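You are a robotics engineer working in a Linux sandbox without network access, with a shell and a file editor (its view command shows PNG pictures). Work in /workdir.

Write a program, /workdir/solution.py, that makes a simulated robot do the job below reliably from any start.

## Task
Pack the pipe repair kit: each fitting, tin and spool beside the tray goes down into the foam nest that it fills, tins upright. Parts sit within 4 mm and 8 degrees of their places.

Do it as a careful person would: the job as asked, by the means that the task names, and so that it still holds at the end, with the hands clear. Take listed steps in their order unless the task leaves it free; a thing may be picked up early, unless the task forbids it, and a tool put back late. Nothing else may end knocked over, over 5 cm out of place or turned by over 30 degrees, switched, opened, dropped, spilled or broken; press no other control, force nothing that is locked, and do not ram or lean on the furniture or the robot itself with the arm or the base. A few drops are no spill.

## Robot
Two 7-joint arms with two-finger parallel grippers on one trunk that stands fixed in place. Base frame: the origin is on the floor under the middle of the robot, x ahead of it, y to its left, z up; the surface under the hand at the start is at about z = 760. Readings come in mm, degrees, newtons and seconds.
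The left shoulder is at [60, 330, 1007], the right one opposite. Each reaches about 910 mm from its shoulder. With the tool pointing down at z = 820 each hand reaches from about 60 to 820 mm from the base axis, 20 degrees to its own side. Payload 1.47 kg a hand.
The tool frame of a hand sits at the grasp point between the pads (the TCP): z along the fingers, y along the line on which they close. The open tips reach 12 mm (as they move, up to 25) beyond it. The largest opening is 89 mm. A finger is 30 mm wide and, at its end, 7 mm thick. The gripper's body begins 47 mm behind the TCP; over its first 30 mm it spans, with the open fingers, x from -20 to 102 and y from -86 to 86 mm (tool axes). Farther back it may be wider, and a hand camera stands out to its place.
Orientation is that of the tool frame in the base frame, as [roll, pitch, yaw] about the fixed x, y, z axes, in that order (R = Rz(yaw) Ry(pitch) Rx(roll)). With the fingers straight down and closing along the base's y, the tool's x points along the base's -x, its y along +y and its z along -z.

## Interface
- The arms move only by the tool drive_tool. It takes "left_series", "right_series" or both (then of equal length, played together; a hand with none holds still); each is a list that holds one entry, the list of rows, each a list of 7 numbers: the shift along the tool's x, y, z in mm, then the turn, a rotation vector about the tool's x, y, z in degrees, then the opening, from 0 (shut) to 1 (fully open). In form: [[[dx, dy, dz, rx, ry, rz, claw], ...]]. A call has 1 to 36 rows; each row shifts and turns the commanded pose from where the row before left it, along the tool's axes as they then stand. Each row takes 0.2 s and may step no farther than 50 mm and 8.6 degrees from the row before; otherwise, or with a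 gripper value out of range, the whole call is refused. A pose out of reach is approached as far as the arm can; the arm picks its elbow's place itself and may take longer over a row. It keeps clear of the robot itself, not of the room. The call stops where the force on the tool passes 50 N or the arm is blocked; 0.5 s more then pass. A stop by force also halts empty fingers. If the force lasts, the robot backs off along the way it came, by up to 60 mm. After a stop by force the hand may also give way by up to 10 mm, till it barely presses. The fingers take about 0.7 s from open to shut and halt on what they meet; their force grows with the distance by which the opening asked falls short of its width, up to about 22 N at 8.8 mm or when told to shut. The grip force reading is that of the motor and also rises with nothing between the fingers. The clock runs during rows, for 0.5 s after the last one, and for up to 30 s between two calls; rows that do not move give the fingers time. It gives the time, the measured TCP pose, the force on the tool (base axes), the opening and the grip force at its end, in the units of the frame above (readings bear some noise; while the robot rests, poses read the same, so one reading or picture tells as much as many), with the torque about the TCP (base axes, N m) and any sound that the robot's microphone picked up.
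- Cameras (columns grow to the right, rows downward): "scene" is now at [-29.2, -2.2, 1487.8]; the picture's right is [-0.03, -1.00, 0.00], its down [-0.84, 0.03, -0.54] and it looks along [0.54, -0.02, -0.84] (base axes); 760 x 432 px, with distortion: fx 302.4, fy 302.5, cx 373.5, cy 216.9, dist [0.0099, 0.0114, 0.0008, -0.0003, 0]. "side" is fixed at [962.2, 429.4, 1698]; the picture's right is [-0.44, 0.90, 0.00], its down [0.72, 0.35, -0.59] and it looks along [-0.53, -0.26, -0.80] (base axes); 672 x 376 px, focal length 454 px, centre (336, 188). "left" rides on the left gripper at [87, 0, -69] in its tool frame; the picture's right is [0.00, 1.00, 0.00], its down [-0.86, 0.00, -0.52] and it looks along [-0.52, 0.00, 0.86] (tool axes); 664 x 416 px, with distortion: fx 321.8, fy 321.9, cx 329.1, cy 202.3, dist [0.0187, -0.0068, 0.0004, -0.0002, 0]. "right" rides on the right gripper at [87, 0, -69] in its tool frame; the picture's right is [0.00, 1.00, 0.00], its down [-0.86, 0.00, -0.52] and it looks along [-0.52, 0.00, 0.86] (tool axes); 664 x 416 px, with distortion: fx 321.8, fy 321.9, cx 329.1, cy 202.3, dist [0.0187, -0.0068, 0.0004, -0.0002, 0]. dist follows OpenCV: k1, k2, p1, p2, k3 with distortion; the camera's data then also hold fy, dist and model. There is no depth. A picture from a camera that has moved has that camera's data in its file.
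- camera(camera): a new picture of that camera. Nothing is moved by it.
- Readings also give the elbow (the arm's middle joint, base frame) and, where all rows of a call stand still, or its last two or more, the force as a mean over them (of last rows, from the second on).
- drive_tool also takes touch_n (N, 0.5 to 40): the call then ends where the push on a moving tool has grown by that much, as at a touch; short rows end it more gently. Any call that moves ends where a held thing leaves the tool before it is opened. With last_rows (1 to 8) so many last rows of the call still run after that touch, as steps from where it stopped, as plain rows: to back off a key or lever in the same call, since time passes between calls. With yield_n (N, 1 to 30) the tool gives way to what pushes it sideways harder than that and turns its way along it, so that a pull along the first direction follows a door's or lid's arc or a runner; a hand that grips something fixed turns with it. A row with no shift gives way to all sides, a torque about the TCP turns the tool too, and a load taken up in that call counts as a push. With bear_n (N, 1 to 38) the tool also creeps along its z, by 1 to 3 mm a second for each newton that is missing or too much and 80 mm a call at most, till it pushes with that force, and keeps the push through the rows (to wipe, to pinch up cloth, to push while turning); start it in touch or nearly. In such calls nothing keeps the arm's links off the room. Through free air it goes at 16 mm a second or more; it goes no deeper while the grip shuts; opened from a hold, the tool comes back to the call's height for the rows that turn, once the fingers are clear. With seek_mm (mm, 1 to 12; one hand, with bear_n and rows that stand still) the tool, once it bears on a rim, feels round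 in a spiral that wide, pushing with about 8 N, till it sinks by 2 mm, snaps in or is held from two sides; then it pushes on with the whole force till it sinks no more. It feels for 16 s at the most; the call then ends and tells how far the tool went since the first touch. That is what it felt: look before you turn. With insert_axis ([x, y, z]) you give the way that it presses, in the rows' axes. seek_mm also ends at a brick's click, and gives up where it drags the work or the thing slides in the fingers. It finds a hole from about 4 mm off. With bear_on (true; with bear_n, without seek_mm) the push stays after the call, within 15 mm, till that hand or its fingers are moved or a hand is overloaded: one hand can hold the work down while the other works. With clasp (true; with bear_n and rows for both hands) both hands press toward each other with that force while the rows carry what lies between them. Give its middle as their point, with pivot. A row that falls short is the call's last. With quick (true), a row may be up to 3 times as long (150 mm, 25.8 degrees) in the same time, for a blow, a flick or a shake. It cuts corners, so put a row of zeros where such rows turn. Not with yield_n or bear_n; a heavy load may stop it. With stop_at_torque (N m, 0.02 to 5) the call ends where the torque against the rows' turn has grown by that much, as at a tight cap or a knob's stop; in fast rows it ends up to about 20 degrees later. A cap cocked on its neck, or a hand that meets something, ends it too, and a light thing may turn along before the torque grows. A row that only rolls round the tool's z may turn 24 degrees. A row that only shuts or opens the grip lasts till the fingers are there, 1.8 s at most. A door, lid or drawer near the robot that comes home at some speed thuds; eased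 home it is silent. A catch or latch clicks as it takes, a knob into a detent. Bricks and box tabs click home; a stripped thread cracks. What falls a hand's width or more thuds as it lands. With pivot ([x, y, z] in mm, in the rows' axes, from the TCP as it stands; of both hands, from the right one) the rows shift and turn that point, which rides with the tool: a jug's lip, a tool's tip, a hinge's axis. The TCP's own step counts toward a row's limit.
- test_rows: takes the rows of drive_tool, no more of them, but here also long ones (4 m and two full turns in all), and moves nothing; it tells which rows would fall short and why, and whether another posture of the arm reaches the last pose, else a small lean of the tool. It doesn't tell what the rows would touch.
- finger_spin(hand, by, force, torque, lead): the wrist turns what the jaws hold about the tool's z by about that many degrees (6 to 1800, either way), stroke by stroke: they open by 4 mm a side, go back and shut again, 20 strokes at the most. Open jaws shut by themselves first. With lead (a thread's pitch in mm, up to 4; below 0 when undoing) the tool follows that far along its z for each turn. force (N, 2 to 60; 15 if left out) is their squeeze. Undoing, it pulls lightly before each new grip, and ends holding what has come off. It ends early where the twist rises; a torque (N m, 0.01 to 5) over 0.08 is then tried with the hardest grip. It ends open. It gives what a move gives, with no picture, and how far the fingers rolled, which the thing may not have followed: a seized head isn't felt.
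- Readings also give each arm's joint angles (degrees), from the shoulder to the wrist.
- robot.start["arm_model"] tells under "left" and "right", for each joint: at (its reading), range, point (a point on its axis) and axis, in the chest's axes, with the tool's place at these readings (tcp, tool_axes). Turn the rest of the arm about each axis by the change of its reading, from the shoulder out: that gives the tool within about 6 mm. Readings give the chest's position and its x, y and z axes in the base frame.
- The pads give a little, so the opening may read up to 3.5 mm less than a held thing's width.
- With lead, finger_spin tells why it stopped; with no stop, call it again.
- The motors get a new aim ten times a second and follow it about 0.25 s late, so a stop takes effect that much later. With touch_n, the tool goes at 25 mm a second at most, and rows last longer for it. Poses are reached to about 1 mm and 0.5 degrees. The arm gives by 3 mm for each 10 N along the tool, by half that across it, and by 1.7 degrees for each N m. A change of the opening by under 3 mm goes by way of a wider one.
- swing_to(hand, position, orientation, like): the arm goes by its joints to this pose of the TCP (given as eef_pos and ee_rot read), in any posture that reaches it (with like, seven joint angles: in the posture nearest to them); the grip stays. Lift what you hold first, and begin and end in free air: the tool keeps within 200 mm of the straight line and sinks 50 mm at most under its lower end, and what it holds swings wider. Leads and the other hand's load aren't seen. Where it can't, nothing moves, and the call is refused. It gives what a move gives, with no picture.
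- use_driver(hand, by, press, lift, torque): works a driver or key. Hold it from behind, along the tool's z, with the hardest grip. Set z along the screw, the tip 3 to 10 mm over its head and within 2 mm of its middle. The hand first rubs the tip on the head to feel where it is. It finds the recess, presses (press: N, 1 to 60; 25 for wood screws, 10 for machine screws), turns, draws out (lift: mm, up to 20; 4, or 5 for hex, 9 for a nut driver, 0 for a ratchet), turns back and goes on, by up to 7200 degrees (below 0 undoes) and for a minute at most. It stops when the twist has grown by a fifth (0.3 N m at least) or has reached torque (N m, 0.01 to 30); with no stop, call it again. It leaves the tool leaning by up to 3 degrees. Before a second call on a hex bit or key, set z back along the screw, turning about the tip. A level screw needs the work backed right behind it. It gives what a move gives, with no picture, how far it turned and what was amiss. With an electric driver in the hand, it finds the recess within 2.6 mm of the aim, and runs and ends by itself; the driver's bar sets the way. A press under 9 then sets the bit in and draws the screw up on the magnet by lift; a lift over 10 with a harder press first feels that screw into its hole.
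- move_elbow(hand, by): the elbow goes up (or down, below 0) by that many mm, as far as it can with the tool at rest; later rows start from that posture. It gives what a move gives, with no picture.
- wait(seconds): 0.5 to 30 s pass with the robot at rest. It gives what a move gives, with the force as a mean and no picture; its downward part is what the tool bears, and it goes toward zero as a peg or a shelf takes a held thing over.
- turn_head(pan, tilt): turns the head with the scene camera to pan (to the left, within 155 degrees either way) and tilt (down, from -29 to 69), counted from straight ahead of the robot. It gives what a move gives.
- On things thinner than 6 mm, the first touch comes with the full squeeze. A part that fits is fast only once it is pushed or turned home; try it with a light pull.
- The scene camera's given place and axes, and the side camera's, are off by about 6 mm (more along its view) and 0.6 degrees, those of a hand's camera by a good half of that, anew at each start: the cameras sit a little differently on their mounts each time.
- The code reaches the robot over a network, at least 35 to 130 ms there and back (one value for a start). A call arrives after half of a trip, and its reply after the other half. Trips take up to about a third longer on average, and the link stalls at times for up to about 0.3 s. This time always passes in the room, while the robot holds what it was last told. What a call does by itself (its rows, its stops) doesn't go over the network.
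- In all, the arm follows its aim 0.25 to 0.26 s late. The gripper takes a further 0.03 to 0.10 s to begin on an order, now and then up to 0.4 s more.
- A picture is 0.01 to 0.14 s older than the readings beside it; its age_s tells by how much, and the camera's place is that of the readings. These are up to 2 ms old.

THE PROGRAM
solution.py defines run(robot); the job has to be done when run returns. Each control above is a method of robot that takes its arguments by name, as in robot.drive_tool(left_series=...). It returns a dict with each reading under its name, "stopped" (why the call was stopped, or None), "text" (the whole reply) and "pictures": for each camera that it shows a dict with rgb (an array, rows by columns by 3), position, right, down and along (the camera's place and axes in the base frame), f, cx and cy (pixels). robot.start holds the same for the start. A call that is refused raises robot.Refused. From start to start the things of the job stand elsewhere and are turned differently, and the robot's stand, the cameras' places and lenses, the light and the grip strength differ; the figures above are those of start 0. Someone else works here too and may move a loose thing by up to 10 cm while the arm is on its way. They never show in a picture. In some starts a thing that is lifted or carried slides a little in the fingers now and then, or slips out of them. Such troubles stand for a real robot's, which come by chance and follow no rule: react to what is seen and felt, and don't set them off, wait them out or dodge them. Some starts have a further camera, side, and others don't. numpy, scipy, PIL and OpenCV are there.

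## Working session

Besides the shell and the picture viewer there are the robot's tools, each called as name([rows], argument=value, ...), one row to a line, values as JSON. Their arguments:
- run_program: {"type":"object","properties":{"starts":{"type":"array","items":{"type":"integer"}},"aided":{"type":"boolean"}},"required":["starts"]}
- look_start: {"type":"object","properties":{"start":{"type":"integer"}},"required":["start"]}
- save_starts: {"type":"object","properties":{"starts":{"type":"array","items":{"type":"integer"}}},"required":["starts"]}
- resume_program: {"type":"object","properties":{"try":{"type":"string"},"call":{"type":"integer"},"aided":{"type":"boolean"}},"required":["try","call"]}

Start 0 reads:
clock: 0.0
left_eef_pos: [313.8, 640.0, 1037.7]
left_ee_rot: [-180.0, 0.0, -180.0]
left_ft_force: [-0.8, -0.2, 0.4]
left_moment: [-0.04, 0.04, -0.02]
left_width: 88.9
left_finger_force: 0.0
left_joint angles: [-68.4, -15.8, 15.6, 121.0, 4.4, 74.3, 125.4]
left_elbow: [63.1, 296.2, 1305.6]
right_eef_pos: [448.9, -112.6, 1024.0]
right_ee_rot: [180.0, 0.0, -180.0]
right_ft_force: [0.8, 0.0, -0.4]
right_moment: [0.0, 0.0, -0.01]
right_width: 88.8
right_finger_force: 0.1
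right_joint angles: [32.7, -6.3, -3.4, 114.5, -0.4, 71.8, -150.5]
right_elbow: [77.5, -321.6, 1305.2]
chest position: [0.1, 0.0, 1006.8]
chest axes: [[1.0, -0.0002, 0.0], [0.0002, 1.0, 0.0], [0.0, 0.0, 1.0]]
head pan, tilt: [-1.8, 57.3]
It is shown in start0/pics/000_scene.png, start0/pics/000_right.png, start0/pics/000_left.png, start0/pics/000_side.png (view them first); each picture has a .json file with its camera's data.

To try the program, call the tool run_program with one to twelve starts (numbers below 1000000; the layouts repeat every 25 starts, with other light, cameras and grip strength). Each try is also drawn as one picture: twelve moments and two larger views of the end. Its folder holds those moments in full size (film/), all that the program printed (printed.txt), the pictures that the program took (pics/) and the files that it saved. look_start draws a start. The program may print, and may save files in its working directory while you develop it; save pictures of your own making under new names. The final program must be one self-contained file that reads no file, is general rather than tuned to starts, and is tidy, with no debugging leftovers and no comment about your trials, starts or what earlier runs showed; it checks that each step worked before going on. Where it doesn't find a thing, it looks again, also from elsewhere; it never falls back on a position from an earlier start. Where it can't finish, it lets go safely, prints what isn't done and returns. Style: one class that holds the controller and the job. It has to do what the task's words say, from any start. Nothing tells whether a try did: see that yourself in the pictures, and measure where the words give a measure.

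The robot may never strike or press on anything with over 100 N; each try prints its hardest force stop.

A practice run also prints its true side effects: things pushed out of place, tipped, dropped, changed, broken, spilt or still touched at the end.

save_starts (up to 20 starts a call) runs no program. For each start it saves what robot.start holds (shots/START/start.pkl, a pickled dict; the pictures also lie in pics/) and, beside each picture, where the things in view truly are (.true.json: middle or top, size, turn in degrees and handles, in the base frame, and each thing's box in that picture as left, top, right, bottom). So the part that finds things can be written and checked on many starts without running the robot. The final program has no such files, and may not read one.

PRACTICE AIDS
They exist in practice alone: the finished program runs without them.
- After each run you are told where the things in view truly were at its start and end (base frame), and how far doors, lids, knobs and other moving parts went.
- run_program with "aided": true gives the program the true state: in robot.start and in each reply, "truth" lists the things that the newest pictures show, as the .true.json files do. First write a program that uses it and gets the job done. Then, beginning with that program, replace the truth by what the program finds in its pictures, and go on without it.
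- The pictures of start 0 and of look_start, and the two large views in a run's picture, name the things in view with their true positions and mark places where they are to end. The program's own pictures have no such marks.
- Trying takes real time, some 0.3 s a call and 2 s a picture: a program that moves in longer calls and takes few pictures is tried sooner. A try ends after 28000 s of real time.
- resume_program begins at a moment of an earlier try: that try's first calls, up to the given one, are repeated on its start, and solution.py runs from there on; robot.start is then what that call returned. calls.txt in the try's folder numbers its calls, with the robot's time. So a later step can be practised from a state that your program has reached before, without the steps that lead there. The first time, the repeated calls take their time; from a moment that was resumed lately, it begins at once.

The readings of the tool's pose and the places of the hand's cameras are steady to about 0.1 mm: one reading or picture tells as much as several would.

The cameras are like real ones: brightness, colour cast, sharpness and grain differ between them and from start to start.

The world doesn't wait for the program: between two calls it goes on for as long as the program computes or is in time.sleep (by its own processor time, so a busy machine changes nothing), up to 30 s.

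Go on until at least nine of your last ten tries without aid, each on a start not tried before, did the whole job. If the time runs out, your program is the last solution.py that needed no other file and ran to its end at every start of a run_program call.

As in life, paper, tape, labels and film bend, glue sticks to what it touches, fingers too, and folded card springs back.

```bash
cd /workdir; ls -laR . | head -50; for f in start0/pics/*.json; do echo $f; cat $f; echo; done; nproc; free -g; python3 -c "import cv2, scipy, numpy; print(cv2.__version__, scipy.__version__, numpy.__version__)"; python3 --version
```

```text
.:
total 16
drwxr-xr-x  4 agent agent 4096 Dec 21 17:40 .
drwxr-xr-x 22 root  root  4096 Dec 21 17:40 ..
drwxr-xr-x  2 agent agent 4096 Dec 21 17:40 pics
drwxr-xr-x  3 agent agent 4096 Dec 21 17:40 start0

./pics:
total 8
drwxr-xr-x 2 agent agent 4096 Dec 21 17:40 .
drwxr-xr-x 4 agent agent 4096 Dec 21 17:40 ..

./start0:
total 12
drwxr-xr-x 3 agent agent 4096 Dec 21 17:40 .
drwxr-xr-x 4 agent agent 4096 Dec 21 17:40 ..
drwxr-xr-x 2 agent agent 4096 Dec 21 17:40 pics

./start0/pics:
total 1772
drwxr-xr-x 2 agent agent   4096 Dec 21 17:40 .
drwxr-xr-x 3 agent agent   4096 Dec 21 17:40 ..
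-rw-r--r-- 1 agent agent    269 Jan  1  1970 000_left.json
-rw-r--r-- 1 agent agent 416138 Jan  1  1970 000_left.png
-rw-r--r-- 1 agent agent    274 Jan  1  1970 000_right.json
-rw-r--r-- 1 agent agent 361253 Jan  1  1970 000_right.png
-rw-r--r-- 1 agent agent    274 Jan  1  1970 000_scene.json
-rw-r--r-- 1 agent agent 517479 Jan  1  1970 000_scene.png
-rw-r--r-- 1 agent agent    196 Jan  1  1970 000_side.json
-rw-r--r-- 1 agent agent 486690 Jan  1  1970 000_side.png
start0/pics/000_left.json
{"position": [226.5, 640.1, 1107.2], "right": [-0.0004, 1.0, 0.0], "down": [0.8564, 0.0003, 0.5163], "along": [0.5163, 0.0002, -0.8564], "f": 321.8, "cx": 329.1, "cy": 202.3, "fy": 321.9, "dist": [0.0187, -0.0068, 0.0004, -0.0002, 0], "model": "radial", "age_s": 0.124}
start0/pics/000_right.json
{"position": [362.3, -112.9, 1093.7], "right": [-0.0003, 1.0, -0.0001], "down": [0.8564, 0.0002, 0.5163], "along": [0.5163, 0.0001, -0.8564], "f": 321.8, "cx": 329.1, "cy": 202.3, "fy": 321.9, "dist": [0.0187, -0.0068, 0.0004, -0.0002, 0], "model": "radial", "age_s": 0.108}
start0/pics/000_scene.json
{"position": [-29.2, -2.2, 1487.8], "right": [-0.0308, -0.9995, 0.0], "down": [-0.8412, 0.0259, -0.5402], "along": [0.5399, -0.0166, -0.8416], "f": 302.4, "cx": 373.5, "cy": 216.9, "fy": 302.5, "dist": [0.0099, 0.0114, 0.0008, -0.0003, 0], "model": "radial", "age_s": 0.118}
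start0/pics/000_side.json
{"position": [962.2, 429.4, 1698.0], "right": [-0.4355, 0.9002, 0.0], "down": [0.7241, 0.3503, -0.5941], "along": [-0.5348, -0.2587, -0.8044], "f": 454.1, "cx": 336.0, "cy": 188.0, "age_s": 0.111}
2
               total        used        free      shared  buff/cache   available
Mem:               3           0           3           0           0           3
Swap:              0           0           0
4.12.0 1.16.1 2.3.5
Python 3.13.15
```

View /workdir/start0/pics/000_scene.png

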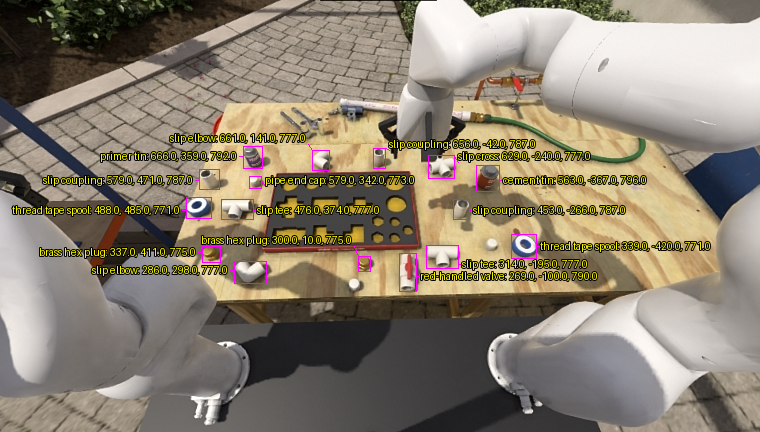

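View /workdir/start0/pics/000_right.png

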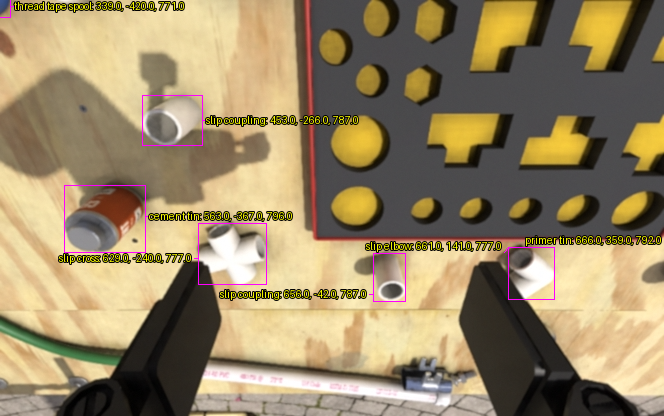

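View /workdir/start0/pics/000_left.png

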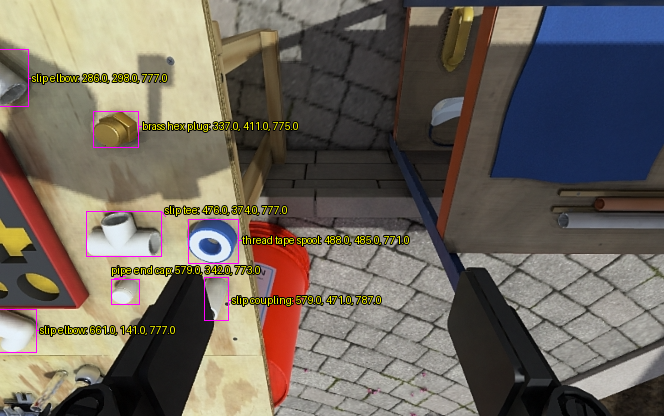

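View /workdir/start0/pics/000_side.png

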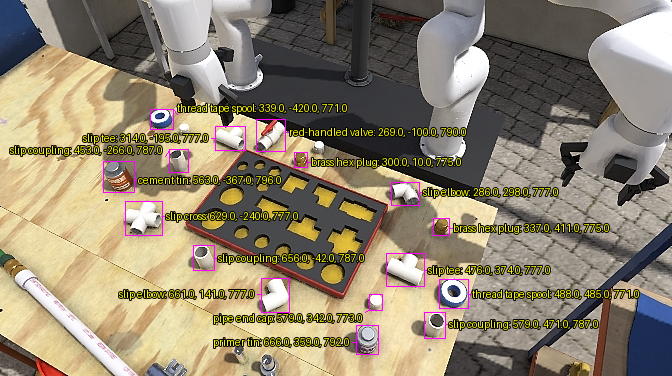

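save_starts(starts=[0,1,2,3,4,5,6,7,8,9,10,11,12,13,14,15,16,17,18,19])

```text
shots/0: start.pkl, pics/000_scene.true.json, pics/000_right.true.json, pics/000_left.true.json, pics/000_side.true.json
shots/1: start.pkl, pics/000_scene.true.json, pics/000_right.true.json, pics/000_left.true.json, pics/000_side.true.json
shots/2: start.pkl, pics/000_scene.true.json, pics/000_right.true.json, pics/000_left.true.json, pics/000_side.true.json
shots/3: start.pkl, pics/000_scene.true.json, pics/000_right.true.json, pics/000_left.true.json, pics/000_side.true.json
shots/4: start.pkl, pics/000_scene.true.json, pics/000_right.true.json, pics/000_left.true.json, pics/000_side.true.json
shots/5: start.pkl, pics/000_scene.true.json, pics/000_right.true.json, pics/000_left.true.json, pics/000_side.true.json
shots/6: start.pkl, pics/000_scene.true.json, pics/000_right.true.json, pics/000_left.true.json, pics/000_side.true.json
shots/7: start.pkl, pics/000_scene.true.json, pics/000_right.true.json, pics/000_left.true.json, pics/000_side.true.json
shots/8: start.pkl, pics/000_scene.true.json, pics/000_right.true.json, pics/000_left.true.json, pics/000_side.true.json
shots/9: start.pkl, pics/000_scene.true.json, pics/000_right.true.json, pics/000_left.true.json, pics/000_side.true.json
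shots/10: start.pkl, pics/000_scene.true.json, pics/000_right.true.json, pics/000_left.true.json, pics/000_side.true.json
shots/11: start.pkl, pics/000_scene.true.json, pics/000_right.true.json, pics/000_left.true.json, pics/000_side.true.json
shots/12: start.pkl, pics/000_scene.true.json, pics/000_right.true.json, pics/000_left.true.json, pics/000_side.true.json
shots/13: start.pkl, pics/000_scene.true.json, pics/000_right.true.json, pics/000_left.true.json, pics/000_side.true.json
shots/14: start.pkl, pics/000_scene.true.json, pics/000_right.true.json, pics/000_left.true.json, pics/000_side.true.json
shots/15: start.pkl, pics/000_scene.true.json, pics/000_right.true.json, pics/000_left.true.json, pics/000_side.true.json
shots/16: start.pkl, pics/000_scene.true.json, pics/000_right.true.json, pics/000_left.true.json, pics/000_side.true.json
shots/17: start.pkl, pics/000_scene.true.json, pics/000_right.true.json, pics/000_left.true.json, pics/000_side.true.json
shots/18: start.pkl, pics/000_scene.true.json, pics/000_right.true.json, pics/000_left.true.json, pics/000_side.true.json
shots/19: start.pkl, pics/000_scene.true.json, pics/000_right.true.json, pics/000_left.true.json, pics/000_side.true.json
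```

save_starts(starts=[20,21,22,23,24,25,26,27,28,29,30,31,32,33,34,35,36,37,38,39])

```text
shots/20: start.pkl, pics/000_scene.true.json, pics/000_right.true.json, pics/000_left.true.json, pics/000_side.true.json
shots/21: start.pkl, pics/000_scene.true.json, pics/000_right.true.json, pics/000_left.true.json, pics/000_side.true.json
shots/22: start.pkl, pics/000_scene.true.json, pics/000_right.true.json, pics/000_left.true.json, pics/000_side.true.json
shots/23: start.pkl, pics/000_scene.true.json, pics/000_right.true.json, pics/000_left.true.json, pics/000_side.true.json
shots/24: start.pkl, pics/000_scene.true.json, pics/000_right.true.json, pics/000_left.true.json, pics/000_side.true.json
shots/25: start.pkl, pics/000_scene.true.json, pics/000_right.true.json, pics/000_left.true.json, pics/000_side.true.json
shots/26: start.pkl, pics/000_scene.true.json, pics/000_right.true.json, pics/000_left.true.json, pics/000_side.true.json
shots/27: start.pkl, pics/000_scene.true.json, pics/000_right.true.json, pics/000_left.true.json, pics/000_side.true.json
shots/28: start.pkl, pics/000_scene.true.json, pics/000_right.true.json, pics/000_left.true.json, pics/000_side.true.json
shots/29: start.pkl, pics/000_scene.true.json, pics/000_right.true.json, pics/000_left.true.json, pics/000_side.true.json
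shots/30: start.pkl, pics/000_scene.true.json, pics/000_right.true.json, pics/000_left.true.json, pics/000_side.true.json
shots/31: start.pkl, pics/000_scene.true.json, pics/000_right.true.json, pics/000_left.true.json, pics/000_side.true.json
shots/32: start.pkl, pics/000_scene.true.json, pics/000_right.true.json, pics/000_left.true.json, pics/000_side.true.json
shots/33: start.pkl, pics/000_scene.true.json, pics/000_right.true.json, pics/000_left.true.json, pics/000_side.true.json
shots/34: start.pkl, pics/000_scene.true.json, pics/000_right.true.json, pics/000_left.true.json, pics/000_side.true.json
shots/35: start.pkl, pics/000_scene.true.json, pics/000_right.true.json, pics/000_left.true.json, pics/000_side.true.json
shots/36: start.pkl, pics/000_scene.true.json, pics/000_right.true.json, pics/000_left.true.json, pics/000_side.true.json
shots/37: start.pkl, pics/000_scene.true.json, pics/000_right.true.json, pics/000_left.true.json, pics/000_side.true.json
shots/38: start.pkl, pics/000_scene.true.json, pics/000_right.true.json, pics/000_left.true.json, pics/000_side.true.json
shots/39: start.pkl, pics/000_scene.true.json, pics/000_right.true.json, pics/000_left.true.json, pics/000_side.true.json
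```

```bash
cd /workdir; ls -R shots/0; cat shots/0/pics/000_scene.true.json; echo; python3 -c "
import pickle
s=pickle.load(open('shots/0/start.pkl','rb'))
for k,v in s.items():
    if k=='pictures':
        for c,p in v.items():
            print(c,{a:(b if a!='rgb' else b.shape) for a,b in p.items()})
    else: print(k,':',v)
"
```

```text
shots/0:
pics
start.pkl

shots/0/pics:
000_left.json
000_left.png
000_left.true.json
000_right.json
000_right.png
000_right.true.json
000_scene.json
000_scene.png
000_scene.true.json
000_side.json
000_side.png
000_side.true.json
{"time_s": 0.0, "things": [{"name": "cement tin", "centre": [563.0, -367.0, 796.0], "size": [51.0, 51.0, 73.0], "yaw": 40.0, "tilt": 0, "foot_top_z": [760.0, 833.0], "box": [476, 165, 499, 191]}, {"name": "primer tin", "centre": [666.0, 359.0, 792.0], "size": [42.0, 42.0, 65.0], "yaw": -134.0, "tilt": 0, "foot_top_z": [760.0, 825.0], "box": [243, 146, 262, 168]}, {"name": "slip coupling", "centre": [579.0, 471.0, 787.0], "size": [33.0, 33.0, 54.0], "yaw": 3.0, "tilt": 0, "foot_top_z": [760.0, 814.0], "box": [199, 169, 219, 189]}, {"name": "slip coupling", "centre": [453.0, -266.0, 787.0], "size": [33.0, 33.0, 54.0], "yaw": 129.0, "tilt": 0, "foot_top_z": [760.0, 814.0], "box": [453, 199, 469, 219]}, {"name": "slip coupling", "centre": [656.0, -42.0, 787.0], "size": [33.0, 33.0, 54.0], "yaw": -96.0, "tilt": 0, "foot_top_z": [760.0, 814.0], "box": [373, 148, 385, 168]}, {"name": "thread tape spool", "centre": [488.0, 485.0, 771.0], "size": [58.0, 58.0, 23.0], "yaw": 110.0, "tilt": 0, "foot_top_z": [760.0, 783.0], "box": [186, 197, 211, 218]}, {"name": "thread tape spool", "centre": [339.0, -420.0, 771.0], "size": [58.0, 58.0, 23.0], "yaw": -59.0, "tilt": 0, "foot_top_z": [760.0, 783.0], "box": [511, 234, 536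, 258]}, {"name": "slip cross", "centre": [629.0, -240.0, 777.0], "size": [76.0, 76.0, 33.0], "yaw": 16.0, "tilt": 0, "foot_top_z": [760.0, 793.0], "box": [428, 155, 454, 178]}, {"name": "slip tee", "centre": [476.0, 374.0, 777.0], "size": [76.0, 55.0, 33.0], "yaw": 88.0, "tilt": 0, "foot_top_z": [760.0, 793.0], "box": [221, 199, 253, 219]}, {"name": "slip tee", "centre": [314.0, -195.0, 777.0], "size": [76.0, 55.0, 33.0], "yaw": 87.0, "tilt": 0, "foot_top_z": [760.0, 793.0], "box": [426, 245, 458, 268]}, {"name": "red-handled valve", "centre": [269.0, -100.0, 790.0], "size": [86.0, 42.0, 60.0], "yaw": 174.0, "tilt": 0, "foot_top_z": [760.0, 820.0], "box": [399, 253, 416, 291]}, {"name": "slip elbow", "centre": [661.0, 141.0, 777.0], "size": [55.0, 55.0, 33.0], "yaw": -128.0, "tilt": 0, "foot_top_z": [760.0, 793.0], "box": [312, 150, 329, 170]}, {"name": "slip elbow", "centre": [286.0, 298.0, 777.0], "size": [55.0, 55.0, 33.0], "yaw": -49.0, "tilt": 0, "foot_top_z": [760.0, 793.0], "box": [234, 261, 266, 283]}, {"name": "brass hex plug", "centre": [300.0, 10.0, 775.0], "size": [30.0, 35.0, 31.0], "yaw": -26.0, "tilt": 0, "foot_top_z": [760.0, 791.0], "box": [358, 256, 370, 271]}, {"name": "brass hex plug", "centre": [337.0, 411.0, 775.0], "size": [30.0, 35.0, 31.0], "yaw": -165.0, "tilt": 0, "foot_top_z": [760.0, 791.0], "box": [202, 246, 220, 262]}, {"name": "pipe end cap", "centre": [579.0, 342.0, 773.0], "size": [27.0, 27.0, 26.0], "yaw": 170.0, "tilt": 0, "foot_top_z": [760.0, 787.0], "box": [249, 176, 261, 188]}]}
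stopped : None
text : clock: 0.0
left_eef_pos: [313.8, 640.0, 1037.7]
left_ee_rot: [-180.0, 0.0, -180.0]
left_ft_force: [-0.8, -0.2, 0.4]
left_moment: [-0.04, 0.04, -0.02]
left_width: 88.9
left_finger_force: 0.0
left_joint angles: [-68.4, -15.8, 15.6, 121.0, 4.4, 74.3, 125.4]
left_elbow: [63.1, 296.2, 1305.6]
right_eef_pos: [448.9, -112.6, 1024.0]
right_ee_rot: [180.0, 0.0, -180.0]
right_ft_force: [0.8, 0.0, -0.4]
right_moment: [0.0, 0.0, -0.01]
right_width: 88.8
right_finger_force: 0.1
right_joint angles: [32.7, -6.3, -3.4, 114.5, -0.4, 71.8, -150.5]
right_elbow: [77.5, -321.6, 1305.2]
chest position: [0.1, 0.0, 1006.8]
chest axes: [[1.0, -0.0002, 0.0], [0.0002, 1.0, 0.0], [0.0, 0.0, 1.0]]
head pan, tilt: [-1.8, 57.3]
clock : 0.0
left_eef_pos : [313.8, 640.0, 1037.7]
left_ee_rot : [-180.0, 0.0, -180.0]
left_ft_force : [-0.8, -0.2, 0.4]
left_moment : [-0.04, 0.04, -0.02]
left_width : 88.9
left_finger_force : 0.0
left_joint angles : [-68.4, -15.8, 15.6, 121.0, 4.4, 74.3, 125.4]
left_elbow : [63.1, 296.2, 1305.6]
right_eef_pos : [448.9, -112.6, 1024.0]
right_ee_rot : [180.0, 0.0, -180.0]
right_ft_force : [0.8, 0.0, -0.4]
right_moment : [0.0, 0.0, -0.01]
right_width : 88.8
right_finger_force : 0.1
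right_joint angles : [32.7, -6.3, -3.4, 114.5, -0.4, 71.8, -150.5]
right_elbow : [77.5, -321.6, 1305.2]
chest position : [0.1, 0.0, 1006.8]
chest axes : [[1.0, -0.0002, 0.0], [0.0002, 1.0, 0.0], [0.0, 0.0, 1.0]]
head pan, tilt : [-1.8, 57.3]
scene {'position': array([ -29.2,   -2.2, 1487.8]), 'right': array([-0.0308, -0.9995,  0.    ]), 'down': array([-0.8412,  0.0259, -0.5402]), 'along': array([ 0.5399, -0.0166, -0.8416]), 'f': 302.4, 'cx': 373.5, 'cy': 216.9, 'fy': 302.5, 'dist': array([ 0.0099,  0.0114,  0.0008, -0.0003,  0.    ]), 'model': 'radial', 'age_s': 0.118, 'rgb': (432, 760, 3)}
right {'position': array([ 362.3, -112.9, 1093.7]), 'right': array([-3.e-04,  1.e+00, -1.e-04]), 'down': array([8.564e-01, 2.000e-04, 5.163e-01]), 'along': array([ 5.163e-01,  1.000e-04, -8.564e-01]), 'f': 321.8, 'cx': 329.1, 'cy': 202.3, 'fy': 321.9, 'dist': array([ 0.0187, -0.0068,  0.0004, -0.0002,  0.    ]), 'model': 'radial', 'age_s': 0.108, 'rgb': (416, 664, 3)}
left {'position': array([ 226.5,  640.1, 1107.2]), 'right': array([-4.e-04,  1.e+00,  0.e+00]), 'down': array([8.564e-01, 3.000e-04, 5.163e-01]), 'along': array([ 5.163e-01,  2.000e-04, -8.564e-01]), 'f': 321.8, 'cx': 329.1, 'cy': 202.3, 'fy': 321.9, 'dist': array([ 0.0187, -0.0068,  0.0004, -0.0002,  0.    ]), 'model': 'radial', 'age_s': 0.124, 'rgb': (416, 664, 3)}
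side {'position': array([ 962.2,  429.4, 1698. ]), 'right': array([-0.4355,  0.9002,  0.    ]), 'down': array([ 0.7241,  0.3503, -0.5941]), 'along': array([-0.5348, -0.2587, -0.8044]), 'f': 454.1, 'cx': 336.0, 'cy': 188.0, 'age_s': 0.111, 'rgb': (376, 672, 3)}
arm_model : {'left': {'at': [-68.4, -15.84, 15.56, 120.99, 4.36, 74.34, 125.41], 'range': [[-175.0, 175.0], [-116.0, 118.0], [-175.0, 175.0], [-3.0, 181.0], [-175.0, 175.0], [-95.0, 178.0], [-175.0, 175.0]], 'point': [[60.0, 330.0, 0.0], [60.0, 330.0, 0.0], [30.6, 255.7, 281.9], [61.6, 295.7, 295.7], [269.6, 578.1, 277.6], [269.6, 578.1, 277.6], [313.6, 640.0, 180.6]], 'axis': [[0.0, 0.0, -1.0], [-0.9298, 0.3681, 0.0], [0.1005, 0.2537, -0.962], [-0.8007, 0.5945, 0.0732], [-0.558, -0.7847, 0.2699], [-0.815, 0.5795, 0.0], [0.0, 0.0001, 1.0]], 'slides': [False, False, False, False, False, False, False], 'tcp': [313.6, 640.0, 30.8], 'tool_axes': [[-1.0, 0.0, 0.0], [0.0, 1.0, -0.0001], [0.0, -0.0001, -1.0]]}, 'right': {'at': [32.75, -6.33, -3.36, 114.49, -0.39, 71.83, -150.46], 'range': [[-175.0, 175.0], [-116.0, 118.0], [-175.0, 175.0], [-3.0, 181.0], [-175.0, 175.0], [-95.0, 178.0], [-175.0, 175.0]], 'point': [[60.0, -330.0, 0.0], [60.0, -330.0, 0.0], [32.8, -347.5, 291.2], [78.3, -321.9, 297.0], [382.7, -150.1, 263.9], [382.7, -150.1, 263.9], [448.9, -112.6, 166.9]], 'axis': [[0.0, 0.0, 1.0], [-0.5409, 0.8411, 0.0], [-0.0928, -0.0597, 0.9939], [-0.491, 0.8712, 0.0065], [0.8268, 0.4683, -0.3117], [-0.4928, 0.8701, 0.0], [0.0001, 0.0, -1.0]], 'slides': [False, False, False, False, False, False, False], 'tcp': [448.9, -112.6, 17.1], 'tool_axes': [[-1.0, 0.0002, -0.0001], [0.0002, 1.0, 0.0], [0.0001, 0.0, -1.0]]}}
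```

```bash
cd /workdir; python3 -c "
import json,glob,pickle,collections
names=collections.defaultdict(list)
for s in range(40):
    th={}
    cams=[]
    for f in sorted(glob.glob(f'shots/{s}/pics/*.true.json')):
        cams.append(f.split('_')[-1][:-10])
        for t in json.load(open(f))['things']:
            th[(t['name'],tuple(t['centre']))]=t
    c=collections.Counter(k[0] for k in th)
    st=pickle.load(open(f'shots/{s}/start.pkl','rb'))
    print(s,len(th),list(st['pictures']),st['left_eef_pos'],st['right_eef_pos'],st['chest position'],st['head pan, tilt'])
    print('    ',dict(c))
    for t in th.values(): names[t['name']].append((s,t))
for n,l in names.items():
    print(n,len(l),collections.Counter((tuple(t['size']),t['tilt']) for s,t in l), set(tuple(t.keys()) for s,t in l))
import numpy as np
C=np.array([t['centre'] for l in names.values() for s,t in l]);print(C.min(0),C.max(0))
print(collections.Counter(t['foot_top_z'][0] for l in names.values() for s,t in l))
"
```

```text
0 16 ['scene', 'right', 'left', 'side'] [313.8, 640.0, 1037.7] [448.9, -112.6, 1024.0] [0.1, 0.0, 1006.8] [-1.8, 57.3]
     {'cement tin': 1, 'primer tin': 1, 'slip coupling': 3, 'thread tape spool': 2, 'slip cross': 1, 'slip tee': 2, 'red-handled valve': 1, 'slip elbow': 2, 'brass hex plug': 2, 'pipe end cap': 1}
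1 16 ['scene', 'right', 'left', 'side'] [462.7, 255.6, 1014.6] [349.8, -176.4, 1109.5] [-0.2, 0.2, 1007.1] [10.1, 59.5]
     {'cement tin': 1, 'primer tin': 1, 'slip coupling': 3, 'thread tape spool': 2, 'slip cross': 1, 'slip tee': 2, 'red-handled valve': 1, 'slip elbow': 2, 'brass hex plug': 2, 'pipe end cap': 1}
2 16 ['scene', 'right', 'left', 'side'] [362.3, 148.9, 1096.6] [409.1, -216.5, 1044.2] [-0.0, -0.0, 1007.0] [-3.3, 56.8]
     {'cement tin': 1, 'primer tin': 1, 'slip coupling': 3, 'thread tape spool': 2, 'slip cross': 1, 'slip tee': 2, 'red-handled valve': 1, 'slip elbow': 2, 'brass hex plug': 2, 'pipe end cap': 1}
3 16 ['scene', 'right', 'left', 'side'] [419.9, 194.8, 1051.0] [436.9, -152.0, 1035.1] [0.1, -0.0, 1007.2] [2.9, 57.8]
     {'cement tin': 1, 'primer tin': 1, 'slip coupling': 3, 'thread tape spool': 2, 'slip cross': 1, 'slip tee': 2, 'red-handled valve': 1, 'slip elbow': 2, 'brass hex plug': 2, 'pipe end cap': 1}
4 16 ['scene', 'right', 'left', 'side'] [381.2, 262.4, 1110.3] [377.1, -106.1, 1095.8] [-0.1, -0.1, 1006.9] [6.2, 57.0]
     {'cement tin': 1, 'primer tin': 1, 'slip coupling': 3, 'thread tape spool': 2, 'slip cross': 1, 'slip tee': 2, 'red-handled valve': 1, 'slip elbow': 2, 'brass hex plug': 2, 'pipe end cap': 1}
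5 16 ['scene', 'right', 'left', 'side'] [415.3, 204.4, 1059.1] [426.5, -179.5, 1044.7] [-0.0, 0.1, 1007.0] [15.6, 58.4]
     {'cement tin': 1, 'primer tin': 1, 'slip coupling': 3, 'thread tape spool': 2, 'slip cross': 1, 'slip tee': 2, 'red-handled valve': 1, 'slip elbow': 2, 'brass hex plug': 2, 'pipe end cap': 1}
6 16 ['scene', 'right', 'left', 'side'] [419.2, 195.9, 1058.8] [440.3, -142.1, 1040.5] [0.1, -0.1, 1006.9] [2.9, 57.1]
     {'cement tin': 1, 'primer tin': 1, 'slip coupling': 3, 'thread tape spool': 2, 'slip cross': 1, 'slip tee': 2, 'red-handled valve': 1, 'slip elbow': 2, 'brass hex plug': 2, 'pipe end cap': 1}
7 16 ['scene', 'right', 'left', 'side'] [440.9, 140.6, 1054.5] [468.9, -197.6, 1028.7] [-0.0, -0.2, 1007.0] [-3.7, 57.0]
     {'cement tin': 1, 'primer tin': 1, 'slip coupling': 3, 'thread tape spool': 2, 'slip cross': 1, 'slip tee': 2, 'red-handled valve': 1, 'slip elbow': 2, 'brass hex plug': 2, 'pipe end cap': 1}
8 16 ['scene', 'right', 'left', 'side'] [432.8, 164.0, 1028.6] [367.1, -136.1, 1087.1] [-0.1, -0.1, 1006.9] [5.3, 56.6]
     {'cement tin': 1, 'primer tin': 1, 'slip coupling': 3, 'thread tape spool': 2, 'slip cross': 1, 'slip tee': 2, 'red-handled valve': 1, 'slip elbow': 2, 'brass hex plug': 2, 'pipe end cap': 1}
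9 16 ['scene', 'right', 'left', 'side'] [378.7, 265.6, 1103.0] [488.9, -84.3, 1049.3] [-0.1, -0.0, 1007.2] [5.7, 56.4]
     {'cement tin': 1, 'primer tin': 1, 'slip coupling': 3, 'thread tape spool': 2, 'slip cross': 1, 'slip tee': 2, 'red-handled valve': 1, 'slip elbow': 2, 'brass hex plug': 2, 'pipe end cap': 1}
10 16 ['scene', 'right', 'left', 'side'] [371.7, 123.6, 1108.7] [417.8, -199.5, 1012.0] [-0.0, -0.0, 1006.9] [-1.2, 55.6]
     {'cement tin': 1, 'primer tin': 1, 'slip coupling': 3, 'thread tape spool': 2, 'slip cross': 1, 'slip tee': 2, 'red-handled valve': 1, 'slip elbow': 2, 'brass hex plug': 2, 'pipe end cap': 1}
11 16 ['scene', 'right', 'left', 'side'] [482.5, 127.9, 1059.7] [394.9, -240.9, 1109.1] [-0.1, -0.1, 1007.0] [-5.9, 56.8]
     {'cement tin': 1, 'primer tin': 1, 'slip coupling': 3, 'thread tape spool': 2, 'slip cross': 1, 'slip tee': 2, 'red-handled valve': 1, 'slip elbow': 2, 'brass hex plug': 2, 'pipe end cap': 1}
12 16 ['scene', 'right', 'left', 'side'] [350.1, 176.0, 1109.2] [384.8, -71.4, 1100.4] [0.1, 0.1, 1007.1] [1.4, 57.2]
     {'cement tin': 1, 'primer tin': 1, 'slip coupling': 3, 'thread tape spool': 2, 'slip cross': 1, 'slip tee': 2, 'red-handled valve': 1, 'slip elbow': 2, 'brass hex plug': 2, 'pipe end cap': 1}
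13 16 ['scene', 'right', 'left', 'side'] [427.2, 177.8, 1022.8] [481.2, -231.4, 1008.4] [0.0, -0.0, 1007.0] [4.5, 57.2]
     {'cement tin': 1, 'primer tin': 1, 'slip coupling': 3, 'thread tape spool': 2, 'slip cross': 1, 'slip tee': 2, 'red-handled valve': 1, 'slip elbow': 2, 'brass hex plug': 2, 'pipe end cap': 1}
14 16 ['scene', 'right', 'left', 'side'] [445.1, 126.5, 1036.2] [486.7, -315.5, 1032.7] [-0.0, 0.1, 1007.0] [-1.4, 56.6]
     {'cement tin': 1, 'primer tin': 1, 'slip coupling': 3, 'thread tape spool': 2, 'slip cross': 1, 'slip tee': 2, 'red-handled valve': 1, 'slip elbow': 2, 'brass hex plug': 2, 'pipe end cap': 1}
15 16 ['scene', 'right', 'left', 'side'] [421.3, 309.9, 1057.5] [387.2, -58.2, 1059.2] [0.2, -0.1, 1006.9] [9.3, 55.6]
     {'cement tin': 1, 'primer tin': 1, 'slip coupling': 3, 'thread tape spool': 2, 'slip cross': 1, 'slip tee': 2, 'red-handled valve': 1, 'slip elbow': 2, 'brass hex plug': 2, 'pipe end cap': 1}
16 16 ['scene', 'right', 'left', 'side'] [436.6, 153.4, 1028.0] [436.3, -154.7, 1055.2] [-0.0, -0.0, 1006.9] [-8.5, 57.6]
     {'cement tin': 1, 'primer tin': 1, 'slip coupling': 3, 'thread tape spool': 2, 'slip cross': 1, 'slip tee': 2, 'red-handled valve': 1, 'slip elbow': 2, 'brass hex plug': 2, 'pipe end cap': 1}
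17 16 ['scene', 'right', 'left', 'side'] [460.9, 304.6, 1010.4] [381.9, -86.3, 1079.0] [0.1, -0.1, 1006.8] [9.8, 56.7]
     {'cement tin': 1, 'primer tin': 1, 'slip coupling': 3, 'thread tape spool': 2, 'slip cross': 1, 'slip tee': 2, 'red-handled valve': 1, 'slip elbow': 2, 'brass hex plug': 2, 'pipe end cap': 1}
18 16 ['scene', 'right', 'left', 'side'] [479.8, 360.3, 1013.0] [388.1, -52.5, 1073.4] [-0.1, -0.1, 1007.1] [5.1, 55.7]
     {'cement tin': 1, 'primer tin': 1, 'slip coupling': 3, 'thread tape spool': 2, 'slip cross': 1, 'slip tee': 2, 'red-handled valve': 1, 'slip elbow': 2, 'brass hex plug': 2, 'pipe end cap': 1}
19 16 ['scene', 'right', 'left', 'side'] [447.4, 118.2, 1038.8] [415.6, -203.4, 1024.1] [-0.0, -0.1, 1006.8] [7.1, 57.0]
     {'cement tin': 1, 'primer tin': 1, 'slip coupling': 3, 'thread tape spool': 2, 'slip cross': 1, 'slip tee': 2, 'red-handled valve': 1, 'slip elbow': 2, 'brass hex plug': 2, 'pipe end cap': 1}
20 16 ['scene', 'right', 'left', 'side'] [449.9, 108.3, 1002.7] [405.3, -223.7, 1086.5] [0.1, -0.1, 1007.0] [-5.5, 56.2]
     {'cement tin': 1, 'primer tin': 1, 'slip coupling': 3, 'thread tape spool': 2, 'slip cross': 1, 'slip tee': 2, 'red-handled valve': 1, 'slip elbow': 2, 'brass hex plug': 2, 'pipe end cap': 1}
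21 16 ['scene', 'right', 'left', 'side'] [434.1, 160.2, 1066.7] [419.2, -195.9, 1020.2] [-0.1, 0.0, 1007.0] [-7.1, 57.8]
     {'cement tin': 1, 'primer tin': 1, 'slip coupling': 3, 'thread tape spool': 2, 'slip cross': 1, 'slip tee': 2, 'red-handled valve': 1, 'slip elbow': 2, 'brass hex plug': 2, 'pipe end cap': 1}
22 16 ['scene', 'right', 'left', 'side'] [414.6, 205.9, 1028.2] [456.5, -221.7, 1049.3] [-0.0, 0.3, 1007.0] [4.9, 56.4]
     {'cement tin': 1, 'primer tin': 1, 'slip coupling': 3, 'thread tape spool': 2, 'slip cross': 1, 'slip tee': 2, 'red-handled valve': 1, 'slip elbow': 2, 'brass hex plug': 2, 'pipe end cap': 1}
23 16 ['scene', 'right', 'left', 'side'] [376.1, 360.0, 1099.3] [385.7, -68.7, 1066.8] [0.1, 0.1, 1006.8] [14.5, 58.6]
     {'cement tin': 1, 'primer tin': 1, 'slip coupling': 3, 'thread tape spool': 2, 'slip cross': 1, 'slip tee': 2, 'red-handled valve': 1, 'slip elbow': 2, 'brass hex plug': 2, 'pipe end cap': 1}
24 16 ['scene', 'right', 'left', 'side'] [442.9, 134.4, 1025.5] [394.7, -241.5, 1081.7] [0.0, 0.1, 1007.0] [-8.3, 57.4]
     {'cement tin': 1, 'primer tin': 1, 'slip coupling': 3, 'thread tape spool': 2, 'slip cross': 1, 'slip tee': 2, 'red-handled valve': 1, 'slip elbow': 2, 'brass hex plug': 2, 'pipe end cap': 1}
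25 16 ['scene', 'right', 'left', 'side'] [396.6, 238.2, 1095.2] [445.3, -125.7, 1044.3] [0.1, 0.1, 1007.1] [-5.4, 57.8]
     {'cement tin': 1, 'primer tin': 1, 'slip coupling': 3, 'thread tape spool': 2, 'slip cross': 1, 'slip tee': 2, 'red-handled valve': 1, 'slip elbow': 2, 'brass hex plug': 2, 'pipe end cap': 1}
26 16 ['scene', 'right', 'left', 'side'] [418.9, 197.2, 1031.7] [445.2, -125.9, 1032.4] [-0.1, -0.0, 1007.0] [1.0, 56.0]
     {'cement tin': 1, 'primer tin': 1, 'slip coupling': 3, 'thread tape spool': 2, 'slip cross': 1, 'slip tee': 2, 'red-handled valve': 1, 'slip elbow': 2, 'brass hex plug': 2, 'pipe end cap': 1}
27 16 ['scene', 'right', 'left', 'side'] [425.7, 181.5, 1047.3] [427.2, -178.3, 1059.6] [-0.1, -0.0, 1006.8] [-2.3, 57.5]
     {'cement tin': 1, 'primer tin': 1, 'slip coupling': 3, 'thread tape spool': 2, 'slip cross': 1, 'slip tee': 2, 'red-handled valve': 1, 'slip elbow': 2, 'brass hex plug': 2, 'pipe end cap': 1}
28 16 ['scene', 'right', 'left', 'side'] [352.1, 171.2, 1108.5] [377.7, -103.2, 1106.7] [0.1, 0.0, 1006.8] [-4.7, 57.5]
     {'cement tin': 1, 'primer tin': 1, 'slip coupling': 3, 'thread tape spool': 2, 'slip cross': 1, 'slip tee': 2, 'red-handled valve': 1, 'slip elbow': 2, 'brass hex plug': 2, 'pipe end cap': 1}
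29 16 ['scene', 'right', 'left', 'side'] [429.0, 318.1, 1029.7] [371.4, -124.0, 1069.2] [0.0, -0.1, 1007.0] [11.9, 56.3]
     {'cement tin': 1, 'primer tin': 1, 'slip coupling': 3, 'thread tape spool': 2, 'slip cross': 1, 'slip tee': 2, 'red-handled valve': 1, 'slip elbow': 2, 'brass hex plug': 2, 'pipe end cap': 1}
30 16 ['scene', 'right', 'left', 'side'] [416.1, 202.9, 1045.6] [426.6, -179.7, 1075.1] [0.2, 0.0, 1007.0] [10.3, 57.4]
     {'cement tin': 1, 'primer tin': 1, 'slip coupling': 3, 'thread tape spool': 2, 'slip cross': 1, 'slip tee': 2, 'red-handled valve': 1, 'slip elbow': 2, 'brass hex plug': 2, 'pipe end cap': 1}
31 16 ['scene', 'right', 'left', 'side'] [347.4, 180.4, 1107.1] [366.2, -138.0, 1098.9] [-0.0, -0.0, 1006.9] [-6.1, 56.7]
     {'cement tin': 1, 'primer tin': 1, 'slip coupling': 3, 'thread tape spool': 2, 'slip cross': 1, 'slip tee': 2, 'red-handled valve': 1, 'slip elbow': 2, 'brass hex plug': 2, 'pipe end cap': 1}
32 16 ['scene', 'right', 'left', 'side'] [428.2, 175.2, 1051.5] [504.5, -276.7, 1020.8] [0.1, -0.1, 1007.1] [-2.6, 57.5]
     {'cement tin': 1, 'primer tin': 1, 'slip coupling': 3, 'thread tape spool': 2, 'slip cross': 1, 'slip tee': 2, 'red-handled valve': 1, 'slip elbow': 2, 'brass hex plug': 2, 'pipe end cap': 1}
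33 16 ['scene', 'right', 'left', 'side'] [413.1, 208.7, 1086.5] [370.8, -125.7, 1088.6] [0.1, 0.0, 1006.8] [2.5, 56.9]
     {'cement tin': 1, 'primer tin': 1, 'slip coupling': 3, 'thread tape spool': 2, 'slip cross': 1, 'slip tee': 2, 'red-handled valve': 1, 'slip elbow': 2, 'brass hex plug': 2, 'pipe end cap': 1}
34 16 ['scene', 'right', 'left', 'side'] [388.3, 252.0, 1105.7] [446.4, -122.3, 1010.8] [-0.1, 0.1, 1007.0] [14.9, 59.9]
     {'cement tin': 1, 'primer tin': 1, 'slip coupling': 3, 'thread tape spool': 2, 'slip cross': 1, 'slip tee': 2, 'red-handled valve': 1, 'slip elbow': 2, 'brass hex plug': 2, 'pipe end cap': 1}
35 16 ['scene', 'right', 'left', 'side'] [363.0, 146.6, 1099.8] [556.4, -297.7, 1012.8] [-0.0, 0.1, 1007.0] [-1.1, 56.4]
     {'cement tin': 1, 'primer tin': 1, 'slip coupling': 3, 'thread tape spool': 2, 'slip cross': 1, 'slip tee': 2, 'red-handled valve': 1, 'slip elbow': 2, 'brass hex plug': 2, 'pipe end cap': 1}
36 16 ['scene', 'right', 'left', 'side'] [374.6, 114.1, 1105.1] [418.5, -197.8, 1018.0] [-0.1, 0.1, 1006.9] [-4.1, 57.1]
     {'cement tin': 1, 'primer tin': 1, 'slip coupling': 3, 'thread tape spool': 2, 'slip cross': 1, 'slip tee': 2, 'red-handled valve': 1, 'slip elbow': 2, 'brass hex plug': 2, 'pipe end cap': 1}
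37 16 ['scene', 'right', 'left', 'side'] [421.8, 249.4, 1022.2] [382.5, -84.1, 1069.8] [0.1, -0.0, 1007.0] [7.0, 57.3]
     {'cement tin': 1, 'primer tin': 1, 'slip coupling': 3, 'thread tape spool': 2, 'slip cross': 1, 'slip tee': 2, 'red-handled valve': 1, 'slip elbow': 2, 'brass hex plug': 2, 'pipe end cap': 1}
38 16 ['scene', 'right', 'left', 'side'] [430.1, 170.9, 1044.7] [442.6, -135.5, 1061.6] [0.1, -0.1, 1006.8] [1.8, 56.1]
     {'cement tin': 1, 'primer tin': 1, 'slip coupling': 3, 'thread tape spool': 2, 'slip cross': 1, 'slip tee': 2, 'red-handled valve': 1, 'slip elbow': 2, 'brass hex plug': 2, 'pipe end cap': 1}
39 16 ['scene', 'right', 'left', 'side'] [384.9, 72.1, 1086.7] [380.0, -263.9, 1073.3] [0.0, 0.1, 1007.0] [-3.7, 56.2]
     {'cement tin': 1, 'primer tin': 1, 'slip coupling': 3, 'thread tape spool': 2, 'slip cross': 1, 'slip tee': 2, 'red-handled valve': 1, 'slip elbow': 2, 'brass hex plug': 2, 'pipe end cap': 1}
cement tin 40 Counter({((51.0, 51.0, 73.0), 0): 40}) {('name', 'centre', 'size', 'yaw', 'tilt', 'foot_top_z', 'box')}
primer tin 40 Counter({((42.0, 42.0, 65.0), 0): 40}) {('name', 'centre', 'size', 'yaw', 'tilt', 'foot_top_z', 'box')}
slip coupling 120 Counter({((33.0, 33.0, 54.0), 0): 120}) {('name', 'centre', 'size', 'yaw', 'tilt', 'foot_top_z', 'box')}
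thread tape spool 80 Counter({((58.0, 58.0, 23.0), 0): 80}) {('name', 'centre', 'size', 'yaw', 'tilt', 'foot_top_z', 'box')}
slip cross 40 Counter({((76.0, 76.0, 33.0), 0): 40}) {('name', 'centre', 'size', 'yaw', 'tilt', 'foot_top_z', 'box')}
slip tee 80 Counter({((76.0, 55.0, 33.0), 0): 80}) {('name', 'centre', 'size', 'yaw', 'tilt', 'foot_top_z', 'box')}
red-handled valve 40 Counter({((86.0, 42.0, 60.0), 0): 40}) {('name', 'centre', 'size', 'yaw', 'tilt', 'foot_top_z', 'box')}
slip elbow 80 Counter({((55.0, 55.0, 33.0), 0): 80}) {('name', 'centre', 'size', 'yaw', 'tilt', 'foot_top_z', 'box')}
brass hex plug 80 Counter({((30.0, 35.0, 31.0), 0): 80}) {('name', 'centre', 'size', 'yaw', 'tilt', 'foot_top_z', 'box')}
pipe end cap 40 Counter({((27.0, 27.0, 26.0), 0): 40}) {('name', 'centre', 'size', 'yaw', 'tilt', 'foot_top_z', 'box')}
[ 239. -526.  771.] [674. 535. 796.]
Counter({760.0: 640})
```

```bash
cd /workdir; mkdir -p v; python3 -c "
import pickle,cv2,numpy as np
for g in range(0,4):
    ims=[]
    for s in range(g*6+1,g*6+7):
        st=pickle.load(open(f'shots/{s}/start.pkl','rb'))
        im=st['pictures']['scene']['rgb'][:,:,::-1].copy()
        cv2.putText(im,str(s),(5,25),0,1,(0,255,255),2)
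        ims.append(im)
    cv2.imwrite(f'v/m{g}.png',np.vstack([np.hstack(ims[i:i+2]) for i in (0,2,4)]))
"
```

```text
(no output)
```

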